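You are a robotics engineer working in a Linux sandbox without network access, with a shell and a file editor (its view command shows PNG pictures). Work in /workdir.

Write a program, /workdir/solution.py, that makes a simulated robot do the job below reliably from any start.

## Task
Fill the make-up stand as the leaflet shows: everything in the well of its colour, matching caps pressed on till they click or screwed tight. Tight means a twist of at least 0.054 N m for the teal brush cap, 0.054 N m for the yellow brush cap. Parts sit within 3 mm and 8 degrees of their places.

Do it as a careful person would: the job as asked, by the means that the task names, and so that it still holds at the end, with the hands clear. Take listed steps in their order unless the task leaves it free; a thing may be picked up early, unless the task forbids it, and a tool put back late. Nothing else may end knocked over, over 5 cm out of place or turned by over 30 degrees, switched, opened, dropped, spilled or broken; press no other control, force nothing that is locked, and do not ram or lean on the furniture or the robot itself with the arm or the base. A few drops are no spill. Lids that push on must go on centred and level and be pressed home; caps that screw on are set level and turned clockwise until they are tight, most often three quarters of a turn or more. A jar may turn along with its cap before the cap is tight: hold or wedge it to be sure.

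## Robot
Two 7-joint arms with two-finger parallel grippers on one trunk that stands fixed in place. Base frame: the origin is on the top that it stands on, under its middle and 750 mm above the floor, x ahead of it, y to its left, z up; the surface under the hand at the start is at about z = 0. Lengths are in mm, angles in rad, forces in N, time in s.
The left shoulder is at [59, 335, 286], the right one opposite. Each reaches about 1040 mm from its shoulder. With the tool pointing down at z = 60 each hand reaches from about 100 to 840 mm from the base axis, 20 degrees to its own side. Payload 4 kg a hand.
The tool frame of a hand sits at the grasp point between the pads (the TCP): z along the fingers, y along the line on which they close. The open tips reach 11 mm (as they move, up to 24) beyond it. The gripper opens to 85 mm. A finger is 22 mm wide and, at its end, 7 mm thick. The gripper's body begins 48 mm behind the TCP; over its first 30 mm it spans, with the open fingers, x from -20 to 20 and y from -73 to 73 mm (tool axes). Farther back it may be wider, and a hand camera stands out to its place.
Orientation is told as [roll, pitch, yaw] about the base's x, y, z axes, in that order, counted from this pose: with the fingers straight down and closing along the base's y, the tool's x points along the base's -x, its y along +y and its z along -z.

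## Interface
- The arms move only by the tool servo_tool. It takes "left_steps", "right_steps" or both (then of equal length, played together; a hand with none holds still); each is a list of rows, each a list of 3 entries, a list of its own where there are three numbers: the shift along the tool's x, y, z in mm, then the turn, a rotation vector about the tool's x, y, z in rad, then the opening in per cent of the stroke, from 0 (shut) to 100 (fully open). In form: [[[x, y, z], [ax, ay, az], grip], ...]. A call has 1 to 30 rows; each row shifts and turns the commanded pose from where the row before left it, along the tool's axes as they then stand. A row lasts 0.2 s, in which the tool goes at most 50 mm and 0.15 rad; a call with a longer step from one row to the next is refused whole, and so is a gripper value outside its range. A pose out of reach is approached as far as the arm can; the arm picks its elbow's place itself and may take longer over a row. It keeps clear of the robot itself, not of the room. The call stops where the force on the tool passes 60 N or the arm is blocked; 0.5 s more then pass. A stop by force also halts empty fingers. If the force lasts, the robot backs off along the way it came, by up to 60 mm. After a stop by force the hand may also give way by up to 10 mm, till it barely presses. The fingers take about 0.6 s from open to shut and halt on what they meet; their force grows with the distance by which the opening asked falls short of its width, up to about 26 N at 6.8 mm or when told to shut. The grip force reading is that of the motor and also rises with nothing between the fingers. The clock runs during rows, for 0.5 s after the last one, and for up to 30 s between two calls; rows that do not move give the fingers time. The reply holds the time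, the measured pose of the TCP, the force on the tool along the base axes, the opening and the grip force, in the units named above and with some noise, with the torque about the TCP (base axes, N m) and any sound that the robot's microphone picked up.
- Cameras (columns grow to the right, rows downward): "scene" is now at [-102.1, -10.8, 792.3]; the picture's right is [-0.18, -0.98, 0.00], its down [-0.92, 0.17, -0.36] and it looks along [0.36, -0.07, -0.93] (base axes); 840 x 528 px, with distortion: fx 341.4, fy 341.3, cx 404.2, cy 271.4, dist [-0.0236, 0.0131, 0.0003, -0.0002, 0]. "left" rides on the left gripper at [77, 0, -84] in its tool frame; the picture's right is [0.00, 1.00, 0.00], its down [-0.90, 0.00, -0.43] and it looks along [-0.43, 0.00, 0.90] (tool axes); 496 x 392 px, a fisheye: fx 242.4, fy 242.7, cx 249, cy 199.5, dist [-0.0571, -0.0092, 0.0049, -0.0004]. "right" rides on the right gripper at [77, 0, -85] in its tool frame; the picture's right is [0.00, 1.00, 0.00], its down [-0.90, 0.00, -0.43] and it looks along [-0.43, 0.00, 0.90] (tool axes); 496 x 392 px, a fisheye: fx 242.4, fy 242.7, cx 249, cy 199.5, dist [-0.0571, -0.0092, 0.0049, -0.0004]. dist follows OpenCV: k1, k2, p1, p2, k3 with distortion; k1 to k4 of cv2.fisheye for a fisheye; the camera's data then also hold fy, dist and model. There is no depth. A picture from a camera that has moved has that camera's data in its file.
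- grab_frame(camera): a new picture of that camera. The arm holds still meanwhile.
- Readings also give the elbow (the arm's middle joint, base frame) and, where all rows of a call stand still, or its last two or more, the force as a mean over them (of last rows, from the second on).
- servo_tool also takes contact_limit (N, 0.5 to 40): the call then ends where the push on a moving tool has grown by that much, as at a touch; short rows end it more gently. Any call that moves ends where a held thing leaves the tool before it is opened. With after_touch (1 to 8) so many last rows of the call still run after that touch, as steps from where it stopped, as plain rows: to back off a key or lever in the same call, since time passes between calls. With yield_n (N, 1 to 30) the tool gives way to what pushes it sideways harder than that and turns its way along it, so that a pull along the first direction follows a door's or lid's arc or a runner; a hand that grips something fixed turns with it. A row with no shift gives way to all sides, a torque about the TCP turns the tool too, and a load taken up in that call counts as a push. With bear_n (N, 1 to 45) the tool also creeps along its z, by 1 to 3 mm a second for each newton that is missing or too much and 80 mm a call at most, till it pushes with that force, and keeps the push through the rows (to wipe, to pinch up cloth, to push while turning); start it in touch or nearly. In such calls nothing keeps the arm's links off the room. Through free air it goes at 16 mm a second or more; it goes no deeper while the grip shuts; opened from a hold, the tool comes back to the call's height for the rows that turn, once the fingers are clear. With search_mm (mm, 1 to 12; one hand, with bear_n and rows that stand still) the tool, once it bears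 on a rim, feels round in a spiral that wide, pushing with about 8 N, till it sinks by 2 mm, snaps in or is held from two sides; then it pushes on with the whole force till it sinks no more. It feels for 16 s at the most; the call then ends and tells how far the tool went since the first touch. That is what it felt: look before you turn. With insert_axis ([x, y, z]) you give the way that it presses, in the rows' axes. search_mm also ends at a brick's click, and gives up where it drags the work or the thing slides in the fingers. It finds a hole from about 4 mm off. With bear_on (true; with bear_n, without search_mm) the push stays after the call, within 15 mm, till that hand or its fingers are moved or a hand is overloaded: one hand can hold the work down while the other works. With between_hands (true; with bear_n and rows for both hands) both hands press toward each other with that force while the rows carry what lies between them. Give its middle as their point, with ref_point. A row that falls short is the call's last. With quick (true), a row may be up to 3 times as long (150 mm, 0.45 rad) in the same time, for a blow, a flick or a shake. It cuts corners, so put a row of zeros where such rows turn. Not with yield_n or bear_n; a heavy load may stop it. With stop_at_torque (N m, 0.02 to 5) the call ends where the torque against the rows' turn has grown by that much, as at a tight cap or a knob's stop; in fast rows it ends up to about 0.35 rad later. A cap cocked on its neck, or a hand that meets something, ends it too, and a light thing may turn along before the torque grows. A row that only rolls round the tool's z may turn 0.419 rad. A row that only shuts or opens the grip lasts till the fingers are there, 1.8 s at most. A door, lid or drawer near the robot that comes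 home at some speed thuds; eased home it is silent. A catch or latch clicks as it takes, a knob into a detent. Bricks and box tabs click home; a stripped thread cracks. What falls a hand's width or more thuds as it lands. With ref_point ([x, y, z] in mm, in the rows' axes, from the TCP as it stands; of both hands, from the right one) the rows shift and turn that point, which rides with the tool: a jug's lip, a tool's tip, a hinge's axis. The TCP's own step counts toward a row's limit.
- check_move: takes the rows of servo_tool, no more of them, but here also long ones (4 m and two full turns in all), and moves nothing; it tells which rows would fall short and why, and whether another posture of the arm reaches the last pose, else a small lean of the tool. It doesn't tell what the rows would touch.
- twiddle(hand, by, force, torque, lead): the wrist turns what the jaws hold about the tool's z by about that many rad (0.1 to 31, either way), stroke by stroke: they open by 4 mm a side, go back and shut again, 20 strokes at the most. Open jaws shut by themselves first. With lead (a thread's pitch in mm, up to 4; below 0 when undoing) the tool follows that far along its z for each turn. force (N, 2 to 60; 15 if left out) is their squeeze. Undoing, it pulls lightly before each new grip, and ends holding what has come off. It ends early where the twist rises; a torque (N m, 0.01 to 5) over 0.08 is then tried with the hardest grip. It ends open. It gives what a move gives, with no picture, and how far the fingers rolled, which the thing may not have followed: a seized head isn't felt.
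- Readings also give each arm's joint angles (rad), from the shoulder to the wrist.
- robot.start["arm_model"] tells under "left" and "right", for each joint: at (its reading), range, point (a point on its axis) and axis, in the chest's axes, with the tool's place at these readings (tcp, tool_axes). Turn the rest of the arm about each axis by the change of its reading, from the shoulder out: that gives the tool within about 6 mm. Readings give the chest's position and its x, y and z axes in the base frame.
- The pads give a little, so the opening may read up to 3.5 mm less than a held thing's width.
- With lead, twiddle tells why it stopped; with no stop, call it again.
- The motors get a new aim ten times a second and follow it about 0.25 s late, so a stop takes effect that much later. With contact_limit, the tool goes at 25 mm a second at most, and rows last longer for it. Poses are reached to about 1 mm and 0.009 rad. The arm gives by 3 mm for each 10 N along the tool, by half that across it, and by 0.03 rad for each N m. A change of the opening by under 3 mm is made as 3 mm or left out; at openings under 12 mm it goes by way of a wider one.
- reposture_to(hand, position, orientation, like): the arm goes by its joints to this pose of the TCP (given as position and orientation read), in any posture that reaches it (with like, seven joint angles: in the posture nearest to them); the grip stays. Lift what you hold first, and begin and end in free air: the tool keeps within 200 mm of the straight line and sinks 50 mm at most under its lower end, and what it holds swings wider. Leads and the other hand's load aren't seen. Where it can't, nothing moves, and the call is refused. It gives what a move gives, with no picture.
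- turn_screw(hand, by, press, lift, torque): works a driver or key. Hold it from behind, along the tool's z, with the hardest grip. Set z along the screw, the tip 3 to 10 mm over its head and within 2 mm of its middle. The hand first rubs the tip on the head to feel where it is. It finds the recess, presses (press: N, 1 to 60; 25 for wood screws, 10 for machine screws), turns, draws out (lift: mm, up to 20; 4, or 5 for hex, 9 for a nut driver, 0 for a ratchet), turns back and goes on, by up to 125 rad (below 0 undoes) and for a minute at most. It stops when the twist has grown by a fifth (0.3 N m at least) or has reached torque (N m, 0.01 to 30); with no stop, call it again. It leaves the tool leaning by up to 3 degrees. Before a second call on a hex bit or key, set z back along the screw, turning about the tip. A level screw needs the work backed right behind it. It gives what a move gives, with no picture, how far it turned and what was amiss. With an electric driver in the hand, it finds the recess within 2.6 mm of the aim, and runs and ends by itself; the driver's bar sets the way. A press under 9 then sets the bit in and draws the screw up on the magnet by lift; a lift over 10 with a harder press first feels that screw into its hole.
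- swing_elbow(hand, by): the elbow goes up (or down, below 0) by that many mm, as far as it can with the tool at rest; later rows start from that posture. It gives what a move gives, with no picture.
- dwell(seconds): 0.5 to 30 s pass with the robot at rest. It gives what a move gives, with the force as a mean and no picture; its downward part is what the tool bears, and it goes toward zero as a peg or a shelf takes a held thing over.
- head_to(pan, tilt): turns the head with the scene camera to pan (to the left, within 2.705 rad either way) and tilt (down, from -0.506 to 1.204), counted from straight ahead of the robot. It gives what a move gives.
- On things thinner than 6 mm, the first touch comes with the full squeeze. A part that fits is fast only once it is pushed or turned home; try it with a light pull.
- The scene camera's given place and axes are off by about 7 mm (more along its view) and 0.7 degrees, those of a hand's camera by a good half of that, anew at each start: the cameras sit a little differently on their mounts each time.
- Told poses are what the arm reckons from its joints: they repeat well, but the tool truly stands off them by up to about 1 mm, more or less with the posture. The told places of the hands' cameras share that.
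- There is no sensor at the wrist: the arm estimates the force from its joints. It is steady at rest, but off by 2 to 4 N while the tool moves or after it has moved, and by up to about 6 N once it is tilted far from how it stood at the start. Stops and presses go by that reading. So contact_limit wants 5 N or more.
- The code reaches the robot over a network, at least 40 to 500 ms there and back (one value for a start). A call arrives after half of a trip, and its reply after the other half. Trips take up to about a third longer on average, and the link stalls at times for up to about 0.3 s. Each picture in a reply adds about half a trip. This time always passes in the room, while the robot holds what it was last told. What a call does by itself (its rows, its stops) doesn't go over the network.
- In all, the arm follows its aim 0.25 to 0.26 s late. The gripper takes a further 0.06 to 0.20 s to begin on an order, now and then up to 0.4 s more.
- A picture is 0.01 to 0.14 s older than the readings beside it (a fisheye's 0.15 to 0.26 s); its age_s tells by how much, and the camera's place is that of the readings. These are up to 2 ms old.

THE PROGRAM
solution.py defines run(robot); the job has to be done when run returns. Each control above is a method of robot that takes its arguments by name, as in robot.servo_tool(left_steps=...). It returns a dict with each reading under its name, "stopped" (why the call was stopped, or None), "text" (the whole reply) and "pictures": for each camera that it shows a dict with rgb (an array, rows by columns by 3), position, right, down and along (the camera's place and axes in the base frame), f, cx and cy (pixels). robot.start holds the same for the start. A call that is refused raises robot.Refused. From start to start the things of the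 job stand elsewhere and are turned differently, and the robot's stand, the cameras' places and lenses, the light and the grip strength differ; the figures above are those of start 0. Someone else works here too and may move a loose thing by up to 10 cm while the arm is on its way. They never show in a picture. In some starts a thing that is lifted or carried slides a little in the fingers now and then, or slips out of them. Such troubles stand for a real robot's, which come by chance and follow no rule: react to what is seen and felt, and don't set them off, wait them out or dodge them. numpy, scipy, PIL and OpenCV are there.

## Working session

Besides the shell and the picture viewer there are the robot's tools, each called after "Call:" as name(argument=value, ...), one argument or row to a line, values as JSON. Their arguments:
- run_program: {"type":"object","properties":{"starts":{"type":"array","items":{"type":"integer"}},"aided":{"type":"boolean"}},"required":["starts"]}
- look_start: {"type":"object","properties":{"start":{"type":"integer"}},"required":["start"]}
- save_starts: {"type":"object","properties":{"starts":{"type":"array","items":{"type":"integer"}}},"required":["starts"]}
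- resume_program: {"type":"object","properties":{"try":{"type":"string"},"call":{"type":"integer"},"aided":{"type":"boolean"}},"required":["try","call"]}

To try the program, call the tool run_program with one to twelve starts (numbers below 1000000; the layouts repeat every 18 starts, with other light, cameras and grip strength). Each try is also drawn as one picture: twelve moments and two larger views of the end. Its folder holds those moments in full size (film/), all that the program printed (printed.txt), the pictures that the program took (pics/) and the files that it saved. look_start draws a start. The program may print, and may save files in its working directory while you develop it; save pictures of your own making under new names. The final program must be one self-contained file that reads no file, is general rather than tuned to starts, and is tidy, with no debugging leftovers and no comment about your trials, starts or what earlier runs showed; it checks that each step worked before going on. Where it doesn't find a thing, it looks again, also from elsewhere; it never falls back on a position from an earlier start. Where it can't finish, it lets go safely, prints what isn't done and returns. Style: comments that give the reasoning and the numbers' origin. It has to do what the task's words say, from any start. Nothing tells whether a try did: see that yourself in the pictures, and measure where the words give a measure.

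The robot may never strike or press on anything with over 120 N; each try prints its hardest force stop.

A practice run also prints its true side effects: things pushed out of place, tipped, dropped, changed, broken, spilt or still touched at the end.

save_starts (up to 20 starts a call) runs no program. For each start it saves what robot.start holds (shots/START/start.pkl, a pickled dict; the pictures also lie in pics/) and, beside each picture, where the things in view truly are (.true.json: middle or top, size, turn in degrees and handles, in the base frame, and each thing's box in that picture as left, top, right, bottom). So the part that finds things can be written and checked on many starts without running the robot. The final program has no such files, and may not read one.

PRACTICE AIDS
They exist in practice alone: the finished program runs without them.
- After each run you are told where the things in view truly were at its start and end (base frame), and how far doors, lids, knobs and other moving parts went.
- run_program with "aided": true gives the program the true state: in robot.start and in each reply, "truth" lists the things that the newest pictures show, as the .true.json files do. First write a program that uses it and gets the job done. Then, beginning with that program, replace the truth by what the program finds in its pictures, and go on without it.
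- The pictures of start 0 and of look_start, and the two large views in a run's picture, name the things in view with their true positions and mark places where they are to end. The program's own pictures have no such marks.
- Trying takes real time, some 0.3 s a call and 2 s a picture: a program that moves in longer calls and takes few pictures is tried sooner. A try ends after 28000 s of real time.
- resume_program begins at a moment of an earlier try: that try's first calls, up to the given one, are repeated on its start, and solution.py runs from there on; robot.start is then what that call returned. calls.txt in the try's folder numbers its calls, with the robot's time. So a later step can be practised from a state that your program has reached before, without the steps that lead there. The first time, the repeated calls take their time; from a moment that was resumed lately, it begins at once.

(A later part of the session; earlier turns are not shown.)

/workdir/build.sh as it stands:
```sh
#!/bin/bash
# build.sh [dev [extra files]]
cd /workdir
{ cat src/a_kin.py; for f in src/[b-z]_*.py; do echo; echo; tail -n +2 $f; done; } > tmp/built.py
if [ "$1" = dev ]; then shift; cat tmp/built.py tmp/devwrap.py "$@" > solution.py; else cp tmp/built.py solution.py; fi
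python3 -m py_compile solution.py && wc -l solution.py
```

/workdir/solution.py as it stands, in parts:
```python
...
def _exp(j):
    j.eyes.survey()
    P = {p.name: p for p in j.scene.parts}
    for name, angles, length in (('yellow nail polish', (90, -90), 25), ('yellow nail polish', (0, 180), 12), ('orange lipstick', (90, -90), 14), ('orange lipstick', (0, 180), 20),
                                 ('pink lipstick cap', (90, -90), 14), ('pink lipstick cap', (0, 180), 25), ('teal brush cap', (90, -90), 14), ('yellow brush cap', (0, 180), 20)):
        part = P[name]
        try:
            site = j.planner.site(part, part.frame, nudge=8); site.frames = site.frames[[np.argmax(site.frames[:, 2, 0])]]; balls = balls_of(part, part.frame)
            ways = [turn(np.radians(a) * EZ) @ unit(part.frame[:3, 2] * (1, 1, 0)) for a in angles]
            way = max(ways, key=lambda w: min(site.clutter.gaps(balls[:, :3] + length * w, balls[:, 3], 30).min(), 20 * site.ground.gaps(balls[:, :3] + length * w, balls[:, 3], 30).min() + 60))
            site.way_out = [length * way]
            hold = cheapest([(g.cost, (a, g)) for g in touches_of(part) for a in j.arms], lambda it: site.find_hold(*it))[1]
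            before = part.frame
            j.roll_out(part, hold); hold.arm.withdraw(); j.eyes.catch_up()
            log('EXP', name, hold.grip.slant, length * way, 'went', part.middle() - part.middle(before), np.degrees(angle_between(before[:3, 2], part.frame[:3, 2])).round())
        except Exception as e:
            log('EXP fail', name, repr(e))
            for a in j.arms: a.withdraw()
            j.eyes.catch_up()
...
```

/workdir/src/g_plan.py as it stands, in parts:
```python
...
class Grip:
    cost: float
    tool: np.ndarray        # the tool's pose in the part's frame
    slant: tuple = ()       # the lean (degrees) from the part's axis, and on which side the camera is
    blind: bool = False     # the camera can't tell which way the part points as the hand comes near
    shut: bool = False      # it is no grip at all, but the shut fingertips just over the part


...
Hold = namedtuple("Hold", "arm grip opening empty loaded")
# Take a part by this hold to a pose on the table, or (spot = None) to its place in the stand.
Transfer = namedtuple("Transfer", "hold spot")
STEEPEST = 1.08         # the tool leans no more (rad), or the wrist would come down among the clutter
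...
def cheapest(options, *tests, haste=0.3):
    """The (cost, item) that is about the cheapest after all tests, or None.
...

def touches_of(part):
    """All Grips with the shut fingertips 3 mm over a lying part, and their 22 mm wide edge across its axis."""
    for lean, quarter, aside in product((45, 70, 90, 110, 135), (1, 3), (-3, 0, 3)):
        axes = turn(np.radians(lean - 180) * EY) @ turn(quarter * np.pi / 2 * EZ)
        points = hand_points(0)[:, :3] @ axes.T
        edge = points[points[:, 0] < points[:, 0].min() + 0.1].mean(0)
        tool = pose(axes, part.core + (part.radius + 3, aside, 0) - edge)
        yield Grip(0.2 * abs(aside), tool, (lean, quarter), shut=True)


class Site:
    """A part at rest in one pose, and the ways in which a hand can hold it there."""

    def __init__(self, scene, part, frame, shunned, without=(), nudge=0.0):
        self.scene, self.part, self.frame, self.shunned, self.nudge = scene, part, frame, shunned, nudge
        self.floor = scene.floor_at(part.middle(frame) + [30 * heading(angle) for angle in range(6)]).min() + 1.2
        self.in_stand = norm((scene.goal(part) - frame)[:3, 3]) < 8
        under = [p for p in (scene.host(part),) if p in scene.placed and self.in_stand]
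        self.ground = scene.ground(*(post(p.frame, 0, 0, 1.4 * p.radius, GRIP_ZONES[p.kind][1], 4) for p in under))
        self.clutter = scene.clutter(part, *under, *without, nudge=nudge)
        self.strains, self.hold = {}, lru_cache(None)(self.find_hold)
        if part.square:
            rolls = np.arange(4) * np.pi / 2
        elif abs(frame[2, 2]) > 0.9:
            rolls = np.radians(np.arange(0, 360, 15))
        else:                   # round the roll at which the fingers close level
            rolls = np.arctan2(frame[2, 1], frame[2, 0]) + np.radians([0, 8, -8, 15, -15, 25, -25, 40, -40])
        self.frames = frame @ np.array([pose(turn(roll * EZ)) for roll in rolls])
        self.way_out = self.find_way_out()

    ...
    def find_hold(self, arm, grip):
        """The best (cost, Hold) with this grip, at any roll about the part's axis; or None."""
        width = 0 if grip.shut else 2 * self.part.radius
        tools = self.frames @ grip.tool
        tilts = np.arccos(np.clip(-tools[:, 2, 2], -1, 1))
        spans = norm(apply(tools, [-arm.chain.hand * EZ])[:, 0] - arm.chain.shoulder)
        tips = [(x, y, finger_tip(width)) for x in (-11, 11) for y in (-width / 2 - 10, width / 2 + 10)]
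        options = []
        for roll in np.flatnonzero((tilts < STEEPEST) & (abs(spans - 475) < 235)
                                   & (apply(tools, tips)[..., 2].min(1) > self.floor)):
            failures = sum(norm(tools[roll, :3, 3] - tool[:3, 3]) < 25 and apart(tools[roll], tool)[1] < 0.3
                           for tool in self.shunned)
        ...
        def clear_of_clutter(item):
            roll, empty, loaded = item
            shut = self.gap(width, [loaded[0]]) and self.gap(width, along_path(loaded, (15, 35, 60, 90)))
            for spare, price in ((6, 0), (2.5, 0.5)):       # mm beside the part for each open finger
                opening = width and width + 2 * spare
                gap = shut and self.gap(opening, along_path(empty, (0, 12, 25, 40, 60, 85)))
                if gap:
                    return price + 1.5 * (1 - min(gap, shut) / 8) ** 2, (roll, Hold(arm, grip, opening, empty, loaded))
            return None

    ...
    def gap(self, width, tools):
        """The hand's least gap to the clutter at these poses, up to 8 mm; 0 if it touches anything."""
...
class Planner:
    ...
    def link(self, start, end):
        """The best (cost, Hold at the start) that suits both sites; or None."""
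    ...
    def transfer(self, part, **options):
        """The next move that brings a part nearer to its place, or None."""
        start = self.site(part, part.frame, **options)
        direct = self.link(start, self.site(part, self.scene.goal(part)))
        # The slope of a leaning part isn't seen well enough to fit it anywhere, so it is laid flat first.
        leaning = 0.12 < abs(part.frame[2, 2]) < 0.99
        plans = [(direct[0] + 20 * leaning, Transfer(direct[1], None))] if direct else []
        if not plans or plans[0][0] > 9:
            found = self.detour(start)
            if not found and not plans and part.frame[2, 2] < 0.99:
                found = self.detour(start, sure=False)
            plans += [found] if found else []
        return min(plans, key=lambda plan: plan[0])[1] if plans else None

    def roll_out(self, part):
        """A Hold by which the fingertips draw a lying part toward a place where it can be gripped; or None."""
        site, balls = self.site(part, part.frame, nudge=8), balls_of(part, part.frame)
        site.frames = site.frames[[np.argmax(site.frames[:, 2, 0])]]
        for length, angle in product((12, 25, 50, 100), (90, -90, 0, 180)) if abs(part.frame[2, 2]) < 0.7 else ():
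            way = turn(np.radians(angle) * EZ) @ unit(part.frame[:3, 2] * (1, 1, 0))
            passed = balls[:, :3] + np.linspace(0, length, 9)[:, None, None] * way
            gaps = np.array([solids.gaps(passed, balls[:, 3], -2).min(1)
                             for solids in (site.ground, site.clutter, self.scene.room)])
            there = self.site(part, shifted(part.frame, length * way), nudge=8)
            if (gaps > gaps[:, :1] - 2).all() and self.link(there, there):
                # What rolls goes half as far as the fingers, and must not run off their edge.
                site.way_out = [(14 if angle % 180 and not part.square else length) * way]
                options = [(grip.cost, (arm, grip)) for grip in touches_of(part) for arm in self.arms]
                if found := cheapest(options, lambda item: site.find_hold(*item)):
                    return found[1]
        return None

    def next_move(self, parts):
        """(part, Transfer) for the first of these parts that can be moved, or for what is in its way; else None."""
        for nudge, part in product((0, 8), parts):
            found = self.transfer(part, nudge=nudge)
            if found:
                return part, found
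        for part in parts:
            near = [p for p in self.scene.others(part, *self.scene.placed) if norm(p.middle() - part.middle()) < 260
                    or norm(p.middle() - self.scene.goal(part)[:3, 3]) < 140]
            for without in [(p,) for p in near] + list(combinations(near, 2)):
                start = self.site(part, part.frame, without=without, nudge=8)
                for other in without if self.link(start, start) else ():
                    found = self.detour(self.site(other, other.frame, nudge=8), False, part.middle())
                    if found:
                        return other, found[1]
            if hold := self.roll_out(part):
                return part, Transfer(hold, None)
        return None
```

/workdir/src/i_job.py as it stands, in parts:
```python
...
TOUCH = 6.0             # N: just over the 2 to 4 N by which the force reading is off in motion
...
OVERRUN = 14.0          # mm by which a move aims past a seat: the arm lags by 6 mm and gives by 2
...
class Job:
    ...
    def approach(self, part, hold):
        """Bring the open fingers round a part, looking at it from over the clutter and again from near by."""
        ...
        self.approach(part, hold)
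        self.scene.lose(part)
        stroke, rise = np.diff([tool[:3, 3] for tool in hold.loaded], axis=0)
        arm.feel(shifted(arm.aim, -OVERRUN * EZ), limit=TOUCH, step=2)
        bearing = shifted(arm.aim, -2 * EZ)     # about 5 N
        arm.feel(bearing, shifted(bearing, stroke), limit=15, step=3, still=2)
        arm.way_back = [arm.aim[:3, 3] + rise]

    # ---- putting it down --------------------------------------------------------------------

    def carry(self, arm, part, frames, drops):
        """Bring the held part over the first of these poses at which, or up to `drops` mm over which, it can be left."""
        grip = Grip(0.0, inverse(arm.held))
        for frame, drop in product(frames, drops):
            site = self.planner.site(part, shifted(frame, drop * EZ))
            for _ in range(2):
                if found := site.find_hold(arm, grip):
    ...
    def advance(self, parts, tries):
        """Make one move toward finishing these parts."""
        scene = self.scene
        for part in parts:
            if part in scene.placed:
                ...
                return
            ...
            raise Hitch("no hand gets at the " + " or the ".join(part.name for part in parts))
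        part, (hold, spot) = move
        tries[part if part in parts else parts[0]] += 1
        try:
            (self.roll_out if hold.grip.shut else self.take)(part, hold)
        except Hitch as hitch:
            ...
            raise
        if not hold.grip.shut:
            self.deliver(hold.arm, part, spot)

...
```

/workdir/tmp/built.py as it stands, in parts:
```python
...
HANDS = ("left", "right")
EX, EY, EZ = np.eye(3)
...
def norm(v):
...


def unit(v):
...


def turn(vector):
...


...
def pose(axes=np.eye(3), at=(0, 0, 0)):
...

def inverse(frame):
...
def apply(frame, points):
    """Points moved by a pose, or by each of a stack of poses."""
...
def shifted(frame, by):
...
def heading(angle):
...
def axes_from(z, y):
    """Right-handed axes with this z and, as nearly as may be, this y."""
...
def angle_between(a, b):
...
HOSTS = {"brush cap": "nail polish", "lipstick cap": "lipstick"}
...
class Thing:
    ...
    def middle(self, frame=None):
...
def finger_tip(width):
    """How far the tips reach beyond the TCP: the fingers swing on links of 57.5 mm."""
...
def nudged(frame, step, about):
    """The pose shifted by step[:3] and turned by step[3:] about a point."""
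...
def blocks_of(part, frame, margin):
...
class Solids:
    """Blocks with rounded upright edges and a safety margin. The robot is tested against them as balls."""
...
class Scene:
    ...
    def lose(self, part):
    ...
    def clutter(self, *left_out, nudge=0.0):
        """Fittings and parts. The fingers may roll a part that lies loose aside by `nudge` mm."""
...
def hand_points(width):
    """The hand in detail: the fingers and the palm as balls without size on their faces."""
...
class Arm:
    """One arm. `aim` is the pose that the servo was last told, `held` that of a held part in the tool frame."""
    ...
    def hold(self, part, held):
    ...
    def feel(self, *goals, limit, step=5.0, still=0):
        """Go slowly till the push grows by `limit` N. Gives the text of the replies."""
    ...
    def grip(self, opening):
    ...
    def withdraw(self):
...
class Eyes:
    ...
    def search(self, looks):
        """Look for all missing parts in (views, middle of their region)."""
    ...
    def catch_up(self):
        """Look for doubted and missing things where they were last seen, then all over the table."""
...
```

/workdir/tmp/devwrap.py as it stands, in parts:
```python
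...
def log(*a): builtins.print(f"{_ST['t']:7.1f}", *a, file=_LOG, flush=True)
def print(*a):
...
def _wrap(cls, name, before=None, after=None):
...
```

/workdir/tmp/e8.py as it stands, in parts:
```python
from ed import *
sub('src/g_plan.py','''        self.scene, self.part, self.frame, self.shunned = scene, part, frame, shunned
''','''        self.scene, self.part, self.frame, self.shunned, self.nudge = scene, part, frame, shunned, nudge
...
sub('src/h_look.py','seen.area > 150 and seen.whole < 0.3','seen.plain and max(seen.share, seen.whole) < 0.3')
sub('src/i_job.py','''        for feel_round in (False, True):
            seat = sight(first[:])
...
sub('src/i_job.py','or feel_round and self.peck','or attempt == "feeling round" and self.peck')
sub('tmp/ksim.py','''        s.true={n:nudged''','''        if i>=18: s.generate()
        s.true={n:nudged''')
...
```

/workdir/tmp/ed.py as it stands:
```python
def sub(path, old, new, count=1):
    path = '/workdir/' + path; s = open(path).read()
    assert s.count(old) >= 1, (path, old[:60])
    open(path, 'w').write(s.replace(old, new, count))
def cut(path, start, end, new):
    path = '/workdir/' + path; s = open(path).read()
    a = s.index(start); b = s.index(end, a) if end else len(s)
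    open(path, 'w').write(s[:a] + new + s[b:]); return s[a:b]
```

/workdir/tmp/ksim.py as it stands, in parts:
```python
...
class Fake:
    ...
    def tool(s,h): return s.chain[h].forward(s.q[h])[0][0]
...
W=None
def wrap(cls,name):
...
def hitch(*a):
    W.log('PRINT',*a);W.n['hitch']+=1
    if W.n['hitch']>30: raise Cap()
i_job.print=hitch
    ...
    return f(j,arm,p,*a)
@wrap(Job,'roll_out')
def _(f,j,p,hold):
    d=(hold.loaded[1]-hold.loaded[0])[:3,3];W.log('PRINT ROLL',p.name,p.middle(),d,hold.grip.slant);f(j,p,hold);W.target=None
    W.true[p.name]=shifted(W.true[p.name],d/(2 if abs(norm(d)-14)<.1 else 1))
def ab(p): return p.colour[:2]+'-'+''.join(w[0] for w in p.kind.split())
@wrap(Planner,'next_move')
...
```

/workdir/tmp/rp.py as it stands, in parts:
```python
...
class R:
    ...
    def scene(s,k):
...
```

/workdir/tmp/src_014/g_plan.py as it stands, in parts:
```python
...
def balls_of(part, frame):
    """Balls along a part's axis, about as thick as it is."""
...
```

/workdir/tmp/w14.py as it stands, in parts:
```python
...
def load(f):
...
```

```bash
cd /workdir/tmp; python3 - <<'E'
from ed import *
cut('src/g_plan.py','def touches_of(part):','class Site:','''def touches_of(part, way, out):
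    """Grips for moving a lying part this way, with the shut fingertips 3 mm off it in the direction `out`."""
    solid = Solids(blocks_of(part, part.frame, 3))
    for (tilt, side), quarter in product([(0, 0), *product((0.45, 0.9), range(8))], range(4)):
        axes = axes_from(-EZ, way) @ turn(tilt * heading(side * np.pi / 4)) @ turn(quarter * np.pi / 2 * EZ)
        points = hand_points(0)[:, :3] @ axes.T
        lowest = points[points[:, 2] < points[:, 2].min() + 0.1].mean(0)
        places = apply(part.frame, part.core) - lowest + np.arange(10, 60)[:, None] * out
        clear = solid.gaps(places[:, None] + points, 0, 1).min(1) > 0
        if clear.any():
            yield Grip(0.0, inverse(part.frame) @ pose(axes, places[np.argmax(clear)]), (tilt, side, quarter), shut=True)


''')
cut('src/g_plan.py','    def roll_out(self, part):','    def next_move','''    def shove(self, part):
        """A Hold by which the fingertips move a lying part toward a place where it can be gripped; or None."""
        balls = balls_of(part, part.frame)
        # Across its axis it may be pushed, or drawn with the fingers on it; along its axis pushed at a firm end.
        angles = [90, -90] + [0] * (part.kind != "brush cap") + [180] * (part.kind not in ("lipstick", "blusher brush"))
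        for length, angle in product((12, 25, 50, 100), angles if abs(part.frame[2, 2]) < 0.7 else ()):
            way = turn(np.radians(angle) * EZ) @ unit(part.frame[:3, 2] * (1, 1, 0))
            site, there = (self.site(part, shifted(part.frame, by * way), nudge=8) for by in (0, length))
            passed = balls[:, :3] + np.linspace(0, length, 9)[:, None, None] * way
            gaps = np.array([solids.gaps(passed, balls[:, 3], -2).min(1)
                             for solids in (site.ground, site.clutter, self.scene.room)])
            if (gaps < gaps[:, :1] - 2).any() or not self.link(there, there):
                continue
            # What rolls goes half as far as the fingers on it, and must not run out from under them.
            for out, stroke in [(-way, length + 3), (EZ, length if part.square else 11)][:2 if angle % 180 else 1]:
                site.frames, site.way_out = part.frame[None], [stroke * way]
                options = [(0.0, item) for item in product(self.arms, touches_of(part, way, out))]
                if found := cheapest(options, lambda item: site.find_hold(*item)):
                    return found[1]
        return None

''')
sub('src/g_plan.py','self.roll_out(part)','self.shove(part)')
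sub('src/g_plan.py','but the shut fingertips just over the part','but the shut fingertips just off the part')
cut('src/i_job.py','    def roll_out','    # ---- putting it down','''    def shove(self, part, hold):
        """Move a part that lies too tight to be gripped with the shut fingertips."""
        arm = hold.arm
        self.approach(part, hold)
        stroke, rise = np.diff([tool[:3, 3] for tool in hold.loaded], axis=0)
        start = arm.aim
        over_it = apply(start, hand_points(0)[:, :3])[:, 2].min() > apply(part.frame, part.core)[2] + part.radius
        self.scene.lose(part)
        if over_it:
            arm.feel(shifted(start, -OVERRUN * EZ), limit=TOUCH, step=2)
            start = shifted(arm.aim, -2 * EZ)       # bears on it with about 5 N
        arm.feel(start, shifted(start, stroke), limit=15 if over_it else TOUCH, step=3, still=2)
        arm.way_back = [arm.aim[:3, 3] + rise]

''')
sub('src/i_job.py','self.roll_out if','self.shove if')
sub('tmp/ksim.py',"'roll_out'","'shove'")
sub('tmp/ksim.py','d/(2 if abs(norm(d)-14)<.1 else 1)','d/2 if abs(norm(d)-11)<.1 else d-3*unit(d)')
sub('tmp/ksim.py',"if W.n['hitch']>30","if W.n['hitch']>40")
E
cat > w18.py <<'E'
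from w14 import *
import cam
for n in sys.argv[1:]:
    sc,parts,q=pickle.load(open(f'stuck_{n}.pkl','rb'));rd=dict(cam.start(0))
    arms=[Arm(None,rd,sc,h) for h in HANDS];arms[0].other,arms[1].other=arms[::-1];pl=Planner(sc,arms);p=parts[0]
    for k in range(8):
        t0=time.process_time();r=pl.next_move([p]);h=r and r[1].hold
        print(n,p.name,p.middle(),round(time.process_time()-t0),h and (h.arm.hand,h.grip.slant,h.grip.shut,(h.loaded[1]-h.loaded[0])[:3,3]),flush=True)
        if not h or not h.grip.shut: break
        d=(h.loaded[1]-h.loaded[0])[:3,3];p.frame=shifted(p.frame,d/2 if abs(norm(d)-11)<.1 else d-3*unit(d))
E
(timeout 550 python3 w18.py 2_3 14_3 6_4 71_2 > b1.txt 2>&1 & timeout 550 python3 w18.py 15_4 56_2 46_2 61_2 > b2.txt 2>&1; wait); cat b1.txt b2.txt; python3 draw.py 2_3 14_3 6_4 15_4
```

```text
2_3 pink lipstick [398.1 386.5   9.5] 6 None
14_3 yellow nail polish [318.4 391.8  14. ] 8 None
6_4 pink lipstick [472.5 367.9   9.5] 7 ('left', (0.45, 0, 1), True, array([  1.4, -10.9,   0. ]))
6_4 pink lipstick [473.1 362.5   9.5] 6 ('left', (0.45, 0, 2), True, array([  1.4, -10.9,   0. ]))
6_4 pink lipstick [473.8 357.    9.5] 6 ('left', (0.45, 0, 2), True, array([  1.4, -10.9,   0. ]))
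6_4 pink lipstick [474.5 351.5   9.5] 4 ('left', (0.45, 0, 2), True, array([  1.4, -10.9,   0. ]))
6_4 pink lipstick [475.2 346.1   9.5] 4 ('left', (0.45, 1, 1), True, array([  1.8, -14.9,   0. ]))
6_4 pink lipstick [476.6 334.2   9.5] 14 ('left', (102, 0), False, array([  0.,   0., 148.]))
71_2 yellow brush cap [ 295.9 -240.7   10.3] 16 ('right', (0.45, 0, 3), True, array([51.9, 10.6,  0. ]))
71_2 yellow brush cap [ 344.9 -230.7   10.3] 2 ('right', (102, 0), False, array([  0. ,   0. , 147.2]))
15_4 teal nail polish [268.7 321.3  14. ] 8 None
56_2 teal nail polish [170.8 349.7  14. ] 11 ('right', (90, 1), False, array([  0.,   0., 146.]))
46_2 orange lipstick cap [ 446.8 -292.    10. ] 4 ('right', (0.45, 0, 2), True, array([ -0.5, -11. ,   0. ]))
46_2 orange lipstick cap [ 446.6 -297.5   10. ] 7 ('right', (90, 1), False, array([  0. ,   0. , 150.3]))
61_2 teal brush cap [ 368.2 -211.5   18.3] 28 ('right', (0.45, 5, 3), True, array([ 6.6, -8.8,  0. ]))
61_2 teal brush cap [ 371.5 -216.    18.3] 6 ('right', (90, 0), False, array([  0. ,   0. , 140.5]))
```

View /workdir/tmp/o.png

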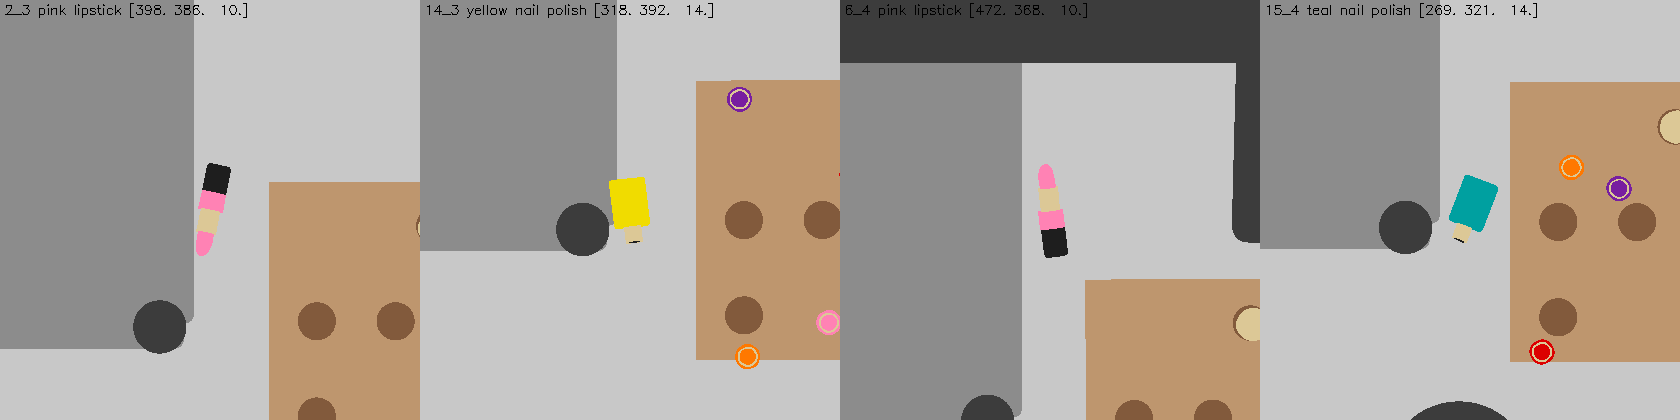

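```bash
cd /workdir && for d in runs/01[789]_start* runs/02[01]_start*; do python3 - $d <<'E'
import sys,re
L=open(sys.argv[1]+'/log.txt').read().split('\n')
for i,l in enumerate(L):
    m=re.search(r'the (.*) is out of the hand',l)
    if m:
        n=m[1];pl=next((x for x in L[i::-1] if 'PLAN' in x),'');st=next((x for x in L[i::-1] if 'stopped' in x and '#' in x),'');f=next((x for x in L[i:] if 'FOUND '+n in x and 'None' not in x),'')
        g=lambda s:(re.search(r'\[.*?\]( z\[.*?\])?',s) or [''])[0]
        print(sys.argv[1][5:],n,'| from',g(pl)[:22],re.findall(r'\(\d+, \d\)',pl),'| at',st.split()[3][-22:] if st else '',g(st),'| to',g(f))
E
done; ls -d runs/01[789]_start* runs/02[01]_start* | wc -l
```

```text
017_start7 yellow nail polish | from [331.5 198.4  33. ] z[ ['(12, 0)'] | at deliver.withdraw.move [330.6 195.9 171.8] | to [313.  151.4  21.9] z[-0.55, -0.83, -0.0]
017_start7 yellow nail polish | from [313.  151.4  21.9] z[ ['(90, 0)'] | at deliver.withdraw.move [316.7 156.8 147.2] | to [298.8 185.7  22. ] z[-0.84, -0.55, 0.0]
020_start7 red lipstick | from [163.6 323.7   9.4] z[ ['(126, 0)'] | at carry.travel.move [183.   96.2 189.6] | to [105.1 459.4   9.4] z[0.99, 0.16, -0.0]
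021_start14 yellow brush cap | from [ 330.  -401.    10.3] ['(55, 1)'] | at deliver.withdraw.move [ 329.5 -383.9  143.3] | to [ 323.6 -457.    10.4] z[-0.03, 1.0, -0.03]
021_start3 yellow brush cap | from [ 324.5 -299.6   18.3] ['(102, 1)'] | at carry.travel.move [ 354.6 -201.2  175.3] | to [ 383.3 -232.    37.4] z[-0.0, -0.0, -1.0]
021_start3 orange lipstick | from [261.2 215.3  43.8] z[ ['(12, 0)'] | at carry.travel.move [258.9 113.3 224.2] | to [440.8 214.6  11.4] z[0.94, 0.23, -0.25]
18Traceback (most recent call last):
  File "<stdin>", line 2, in <module>
FileNotFoundError: [Errno 2] No such file or directory: 'runs/018_start7/log.txt'
Traceback (most recent call last):
  File "<stdin>", line 2, in <module>
FileNotFoundError: [Errno 2] No such file or directory: 'runs/019_start7/log.txt'
```

```bash
cd /workdir/tmp && python3 - <<'E'
from ed import *
sub('src/g_plan.py','''    shut: bool = False      # it is no grip at all, but the shut fingertips just off the part
''','')
sub('src/g_plan.py',', (tilt, side, quarter), shut=True)',', (tilt, side, quarter))')
sub('src/g_plan.py','''# Take a part by this hold to a pose on the table, or (spot = None) to its place in the stand.
Transfer = namedtuple("Transfer", "hold spot")''','''# Take a part by this hold to a pose on the table, or (spot = None) to its place in the stand; or only shove it.
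Transfer = namedtuple("Transfer", "hold spot shove", defaults=(None, False))''')
sub('src/g_plan.py','''        self.strains, self.hold = {}''','''        self.width = 2 * part.radius
        self.openings = [(self.width + 12, 0), (self.width + 5, 0.5)]       # with their costs
        self.strains, self.hold = {}''')
sub('src/g_plan.py','''        width = 0 if grip.shut else 2 * self.part.radius
        tools = self.frames @ grip.tool''','''        width, tools = self.width, self.frames @ grip.tool''')
sub('src/g_plan.py','''            for spare, price in ((6, 0), (2.5, 0.5)):       # mm beside the part for each open finger
                opening = width and width + 2 * spare
''','''            for opening, price in self.openings:
''')
cut('src/g_plan.py','    def shove(self, part):','    def next_move','''    def swivel(self, part):
        """A Hold askew to a lying part, from which the shutting fingers turn it so that it can be gripped; or None."""
        most = 0.75 if part.high[2] > 60 else 0.4       # more would jam a short part between its corners
        for angle in (most, -most):
            frame = nudged(part.frame, np.append(0 * EZ, angle * EZ), apply(part.frame, part.core))
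            there, site = (self.site(part, frame, nudge=8) for _ in range(2))
            site.width += 60 * most - 4
            site.openings, site.clutter = [(site.width, 0)], self.scene.clutter()
            site.floor += finger_tip(there.width) - finger_tip(site.width)
            found = self.link(there, there) and self.link(site, site)
            if found and there.gap(there.width, found[1].empty[:1]):
                return found[1]
        return None

    def shove(self, part):
        """A Hold from which the shut fingertips move a lying part toward a place where it can be gripped; or None."""
        balls = balls_of(part, part.frame)
        # Across its axis a part may be pushed, or drawn with the fingers on it; along its axis pushed at a firm end.
        angles = [90, -90] + [0] * (part.kind != "brush cap") + [180] * (part.kind in HOSTS)
        for length, angle in product((12, 25, 50, 100, 170), range(0, 360, 30) if part.square else angles):
            way = turn(np.radians(angle) * EZ) @ unit(part.frame[:3, 2] * (1, 1, 0))
            site, there = (self.site(part, shifted(part.frame, by * way), nudge=8) for by in (0, length))
            passed = balls[:, :3] + np.linspace(0, length, 12)[:, None, None] * way
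            gaps = np.array([solids.gaps(passed, balls[:, 3], -2).min(1)
                             for solids in (site.ground, site.clutter, self.scene.room)])
            if (gaps < gaps[:, :1] - 2).any() or not self.link(there, there):
                continue
            # What rolls goes half as far as the fingers on it, and must not run out from under them.
            for out, stroke in [(-way, length + 3), (EZ, length if part.square else 11)][:2 if angle % 180 else 1]:
                site.frames, site.way_out, site.width, site.openings = part.frame[None], [stroke * way], 0, [(0, 0)]
                options = [(0.0, item) for item in product(self.arms, touches_of(part, way, out))]
                if found := cheapest(options, lambda item: site.find_hold(*item)):
                    return found[1]
        return None

''')
sub('src/g_plan.py','''            if hold := self.shove(part):
                return part, Transfer(hold, None)''','''            if abs(part.frame[2, 2]) < 0.7 and (hold := not part.square and self.swivel(part) or self.shove(part)):
                return part, Transfer(hold, shove=True)''')
sub('src/g_plan.py','Transfer(direct[1], None)','Transfer(direct[1])')
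cut('src/i_job.py','    def shove','    # ---- putting it down','''    def shove(self, part, hold):
        """Turn a part that lies too tight to be gripped between the fingers, or move it with their shut tips."""
        arm = hold.arm
        self.approach(part, hold)
        start, top = arm.aim, apply(part.frame, part.core)[2] + part.radius
        self.scene.lose(part)
        if hold.opening:
            arm.grip(2 * part.radius)
            arm.grip(hold.opening)
            return
        over_it = apply(start, hand_points(0)[:, :3])[:, 2].min() > top
        if over_it:
            arm.feel(shifted(start, -OVERRUN * EZ), limit=TOUCH, step=2)
            start = shifted(arm.aim, -2 * EZ)       # this bears on it with about 5 N
        stroke, rise = np.diff([tool[:3, 3] for tool in hold.loaded], axis=0)
        arm.feel(start, shifted(start, stroke), limit=15 if over_it else TOUCH, step=3, still=2)
        arm.way_back = [arm.aim[:3, 3] + rise]

''')
sub('src/i_job.py','part, (hold, spot) = move','part, (hold, spot, shove) = move')
sub('src/i_job.py','if hold.grip.shut else','if shove else')
sub('src/i_job.py','if not hold.grip.shut:','if not shove:')
cut('tmp/ksim.py',"@wrap(Job,'shove')",'def ab(p)','''def shoved(p,f,h):
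    d=(h.loaded[1]-h.loaded[0])[:3,3]
    if h.opening: z=(h.empty[0]@inverse(h.grip.tool))[:3,2];return nudged(f,np.append(0*EZ,EZ*np.arcsin(np.cross(f[:3,2],z)[2])),apply(f,p.core))
    return shifted(f,d/2 if abs(norm(d)-11)<.1 else d-3*unit(d))
@wrap(Job,'shove')
def _(f,j,p,hold):
    W.log('PRINT SHOVE',p.name,p.middle(),hold.opening or (hold.loaded[1]-hold.loaded[0])[:3,3],hold.grip.slant);f(j,p,hold);W.target=None
    W.true[p.name]=shoved(p,W.true[p.name],hold)
''')
sub('tmp/w18.py','h.grip.shut,','h.opening,r[1].shove,');sub('tmp/w18.py','not h.grip.shut','not r[1].shove')
cut('tmp/w18.py','        d=(h.loaded',None,'        p.frame=shoved(p,p.frame,h)\n');sub('tmp/w18.py','import cam','import cam\nfrom ksim import shoved')
sub('tmp/w18.py','pl.next_move([p])','NM(pl,[p])');sub('tmp/w18.py','import cam\n','import cam;NM=Planner.next_move\n')
E
(timeout 550 python3 w18.py 2_3 14_3 6_4 71_2 > b1.txt 2>&1 & timeout 550 python3 w18.py 15_4 46_2 61_2 > b2.txt 2>&1; wait); cat b1.txt b2.txt
```

```text
2_3 pink lipstick [398.1 386.5   9.5] 3 ('left', (114, 1), np.float64(60.0), True, array([ 0.,  0., 14.]))
2_3 pink lipstick [400.9 390.8   9.5] 9 ('left', (102, 1), np.float64(31.0), False, array([ 0.,  0., 14.]))
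14_3 yellow nail polish [318.4 391.8  14. ] 13 None
6_4 pink lipstick [472.5 367.9   9.5] 4 ('left', (126, 0), np.float64(60.0), True, array([ 0.,  0., 14.]))
6_4 pink lipstick [470.  372.4   9.5] 11 ('left', (114, 0), np.float64(31.0), False, array([ 0.,  0., 14.]))
71_2 yellow brush cap [ 295.9 -240.7   10.3] 18 ('right', (0.45, 0, 3), 0, True, array([51.9, 10.6,  0. ]))
71_2 yellow brush cap [ 344.9 -230.7   10.3] 2 ('right', (102, 0), np.float64(32.0), False, array([  0. ,   0. , 147.2]))
15_4 teal nail polish [268.7 321.3  14. ] 12 ('right', (0.45, 6, 0), 0, True, array([-98.7, -15.9,   0. ]))
15_4 teal nail polish [173.  305.9  14. ] 8 ('right', (90, 1), np.float64(33.0), False, array([  0.,   0., 146.]))
46_2 orange lipstick cap [ 446.8 -292.    10. ] 6 ('right', (0.45, 0, 2), 0, True, array([ -0.5, -11. ,   0. ]))
46_2 orange lipstick cap [ 446.6 -297.5   10. ] 7 ('right', (90, 1), np.float64(25.0), False, array([  0. ,   0. , 150.3]))
61_2 teal brush cap [ 368.2 -211.5   18.3] 28 ('right', (90, 0), np.float64(40.0), True, array([  0. ,   0. , 138.3]))
61_2 teal brush cap [ 365.  -208.6   18.3] 4 ('right', (90, 0), np.float64(32.0), False, array([  0. ,   0. , 139.2]))
```

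```bash
cd /workdir && cat > tmp/x_roll.py <<'E'


def _exp(j):
    P = {p.name: p for p in j.scene.parts}
    if P['yellow nail polish'].frame is None or norm(P['yellow nail polish'].middle() - (159, 267, 14)) > 6: return
    for name, angle, length in (('orange lipstick', None, 0), ('pink lipstick cap', None, 0), ('teal brush cap', None, 0), ('orange lipstick', 0, 25), ('pink lipstick cap', 0, 25), ('pink lipstick cap', 90, 25)):
        part = P[name]; before = part.frame
        try:
            if angle is None: hold = j.planner.swivel(part)
            else:
                site = j.planner.site(part, part.frame, nudge=8); way = turn(np.radians(angle) * EZ) @ unit(part.frame[:3, 2] * (1, 1, 0))
                site.frames, site.way_out, site.width, site.openings = part.frame[None], [(length + 3) * way], 0, [(0, 0)]
                hold = cheapest([(0, (a, g)) for g in touches_of(part, way, -way) for a in j.arms], lambda it: site.find_hold(*it))[1]
            j.shove(part, hold); hold.arm.withdraw(); j.eyes.catch_up()
            log('EXP', name, angle, hold.grip.slant, 'went', part.middle() - part.middle(before), np.degrees(angle_between(before[:3, 2], part.frame[:3, 2])).round())
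        except Exception as e:
            log('EXP fail', name, repr(e))
            for a in j.arms: a.withdraw()
            j.eyes.catch_up()
_wrap(Eyes, 'survey', None, lambda *a: _exp(_ST['job']))
E
./build.sh dev tmp/x_roll.py; rm -rf src_024; cp -r src src_024; cd tmp; (nohup sh -c 'python3 ksim.py jit=1 seed=5 $(seq 18 90) > k6.txt; python3 ksim.py jit=1 seed=6 drop=0.15 move=0.1 $(seq 0 35) > k7.txt' > /dev/null 2>&1 &)
```

```text
2497 solution.py
```

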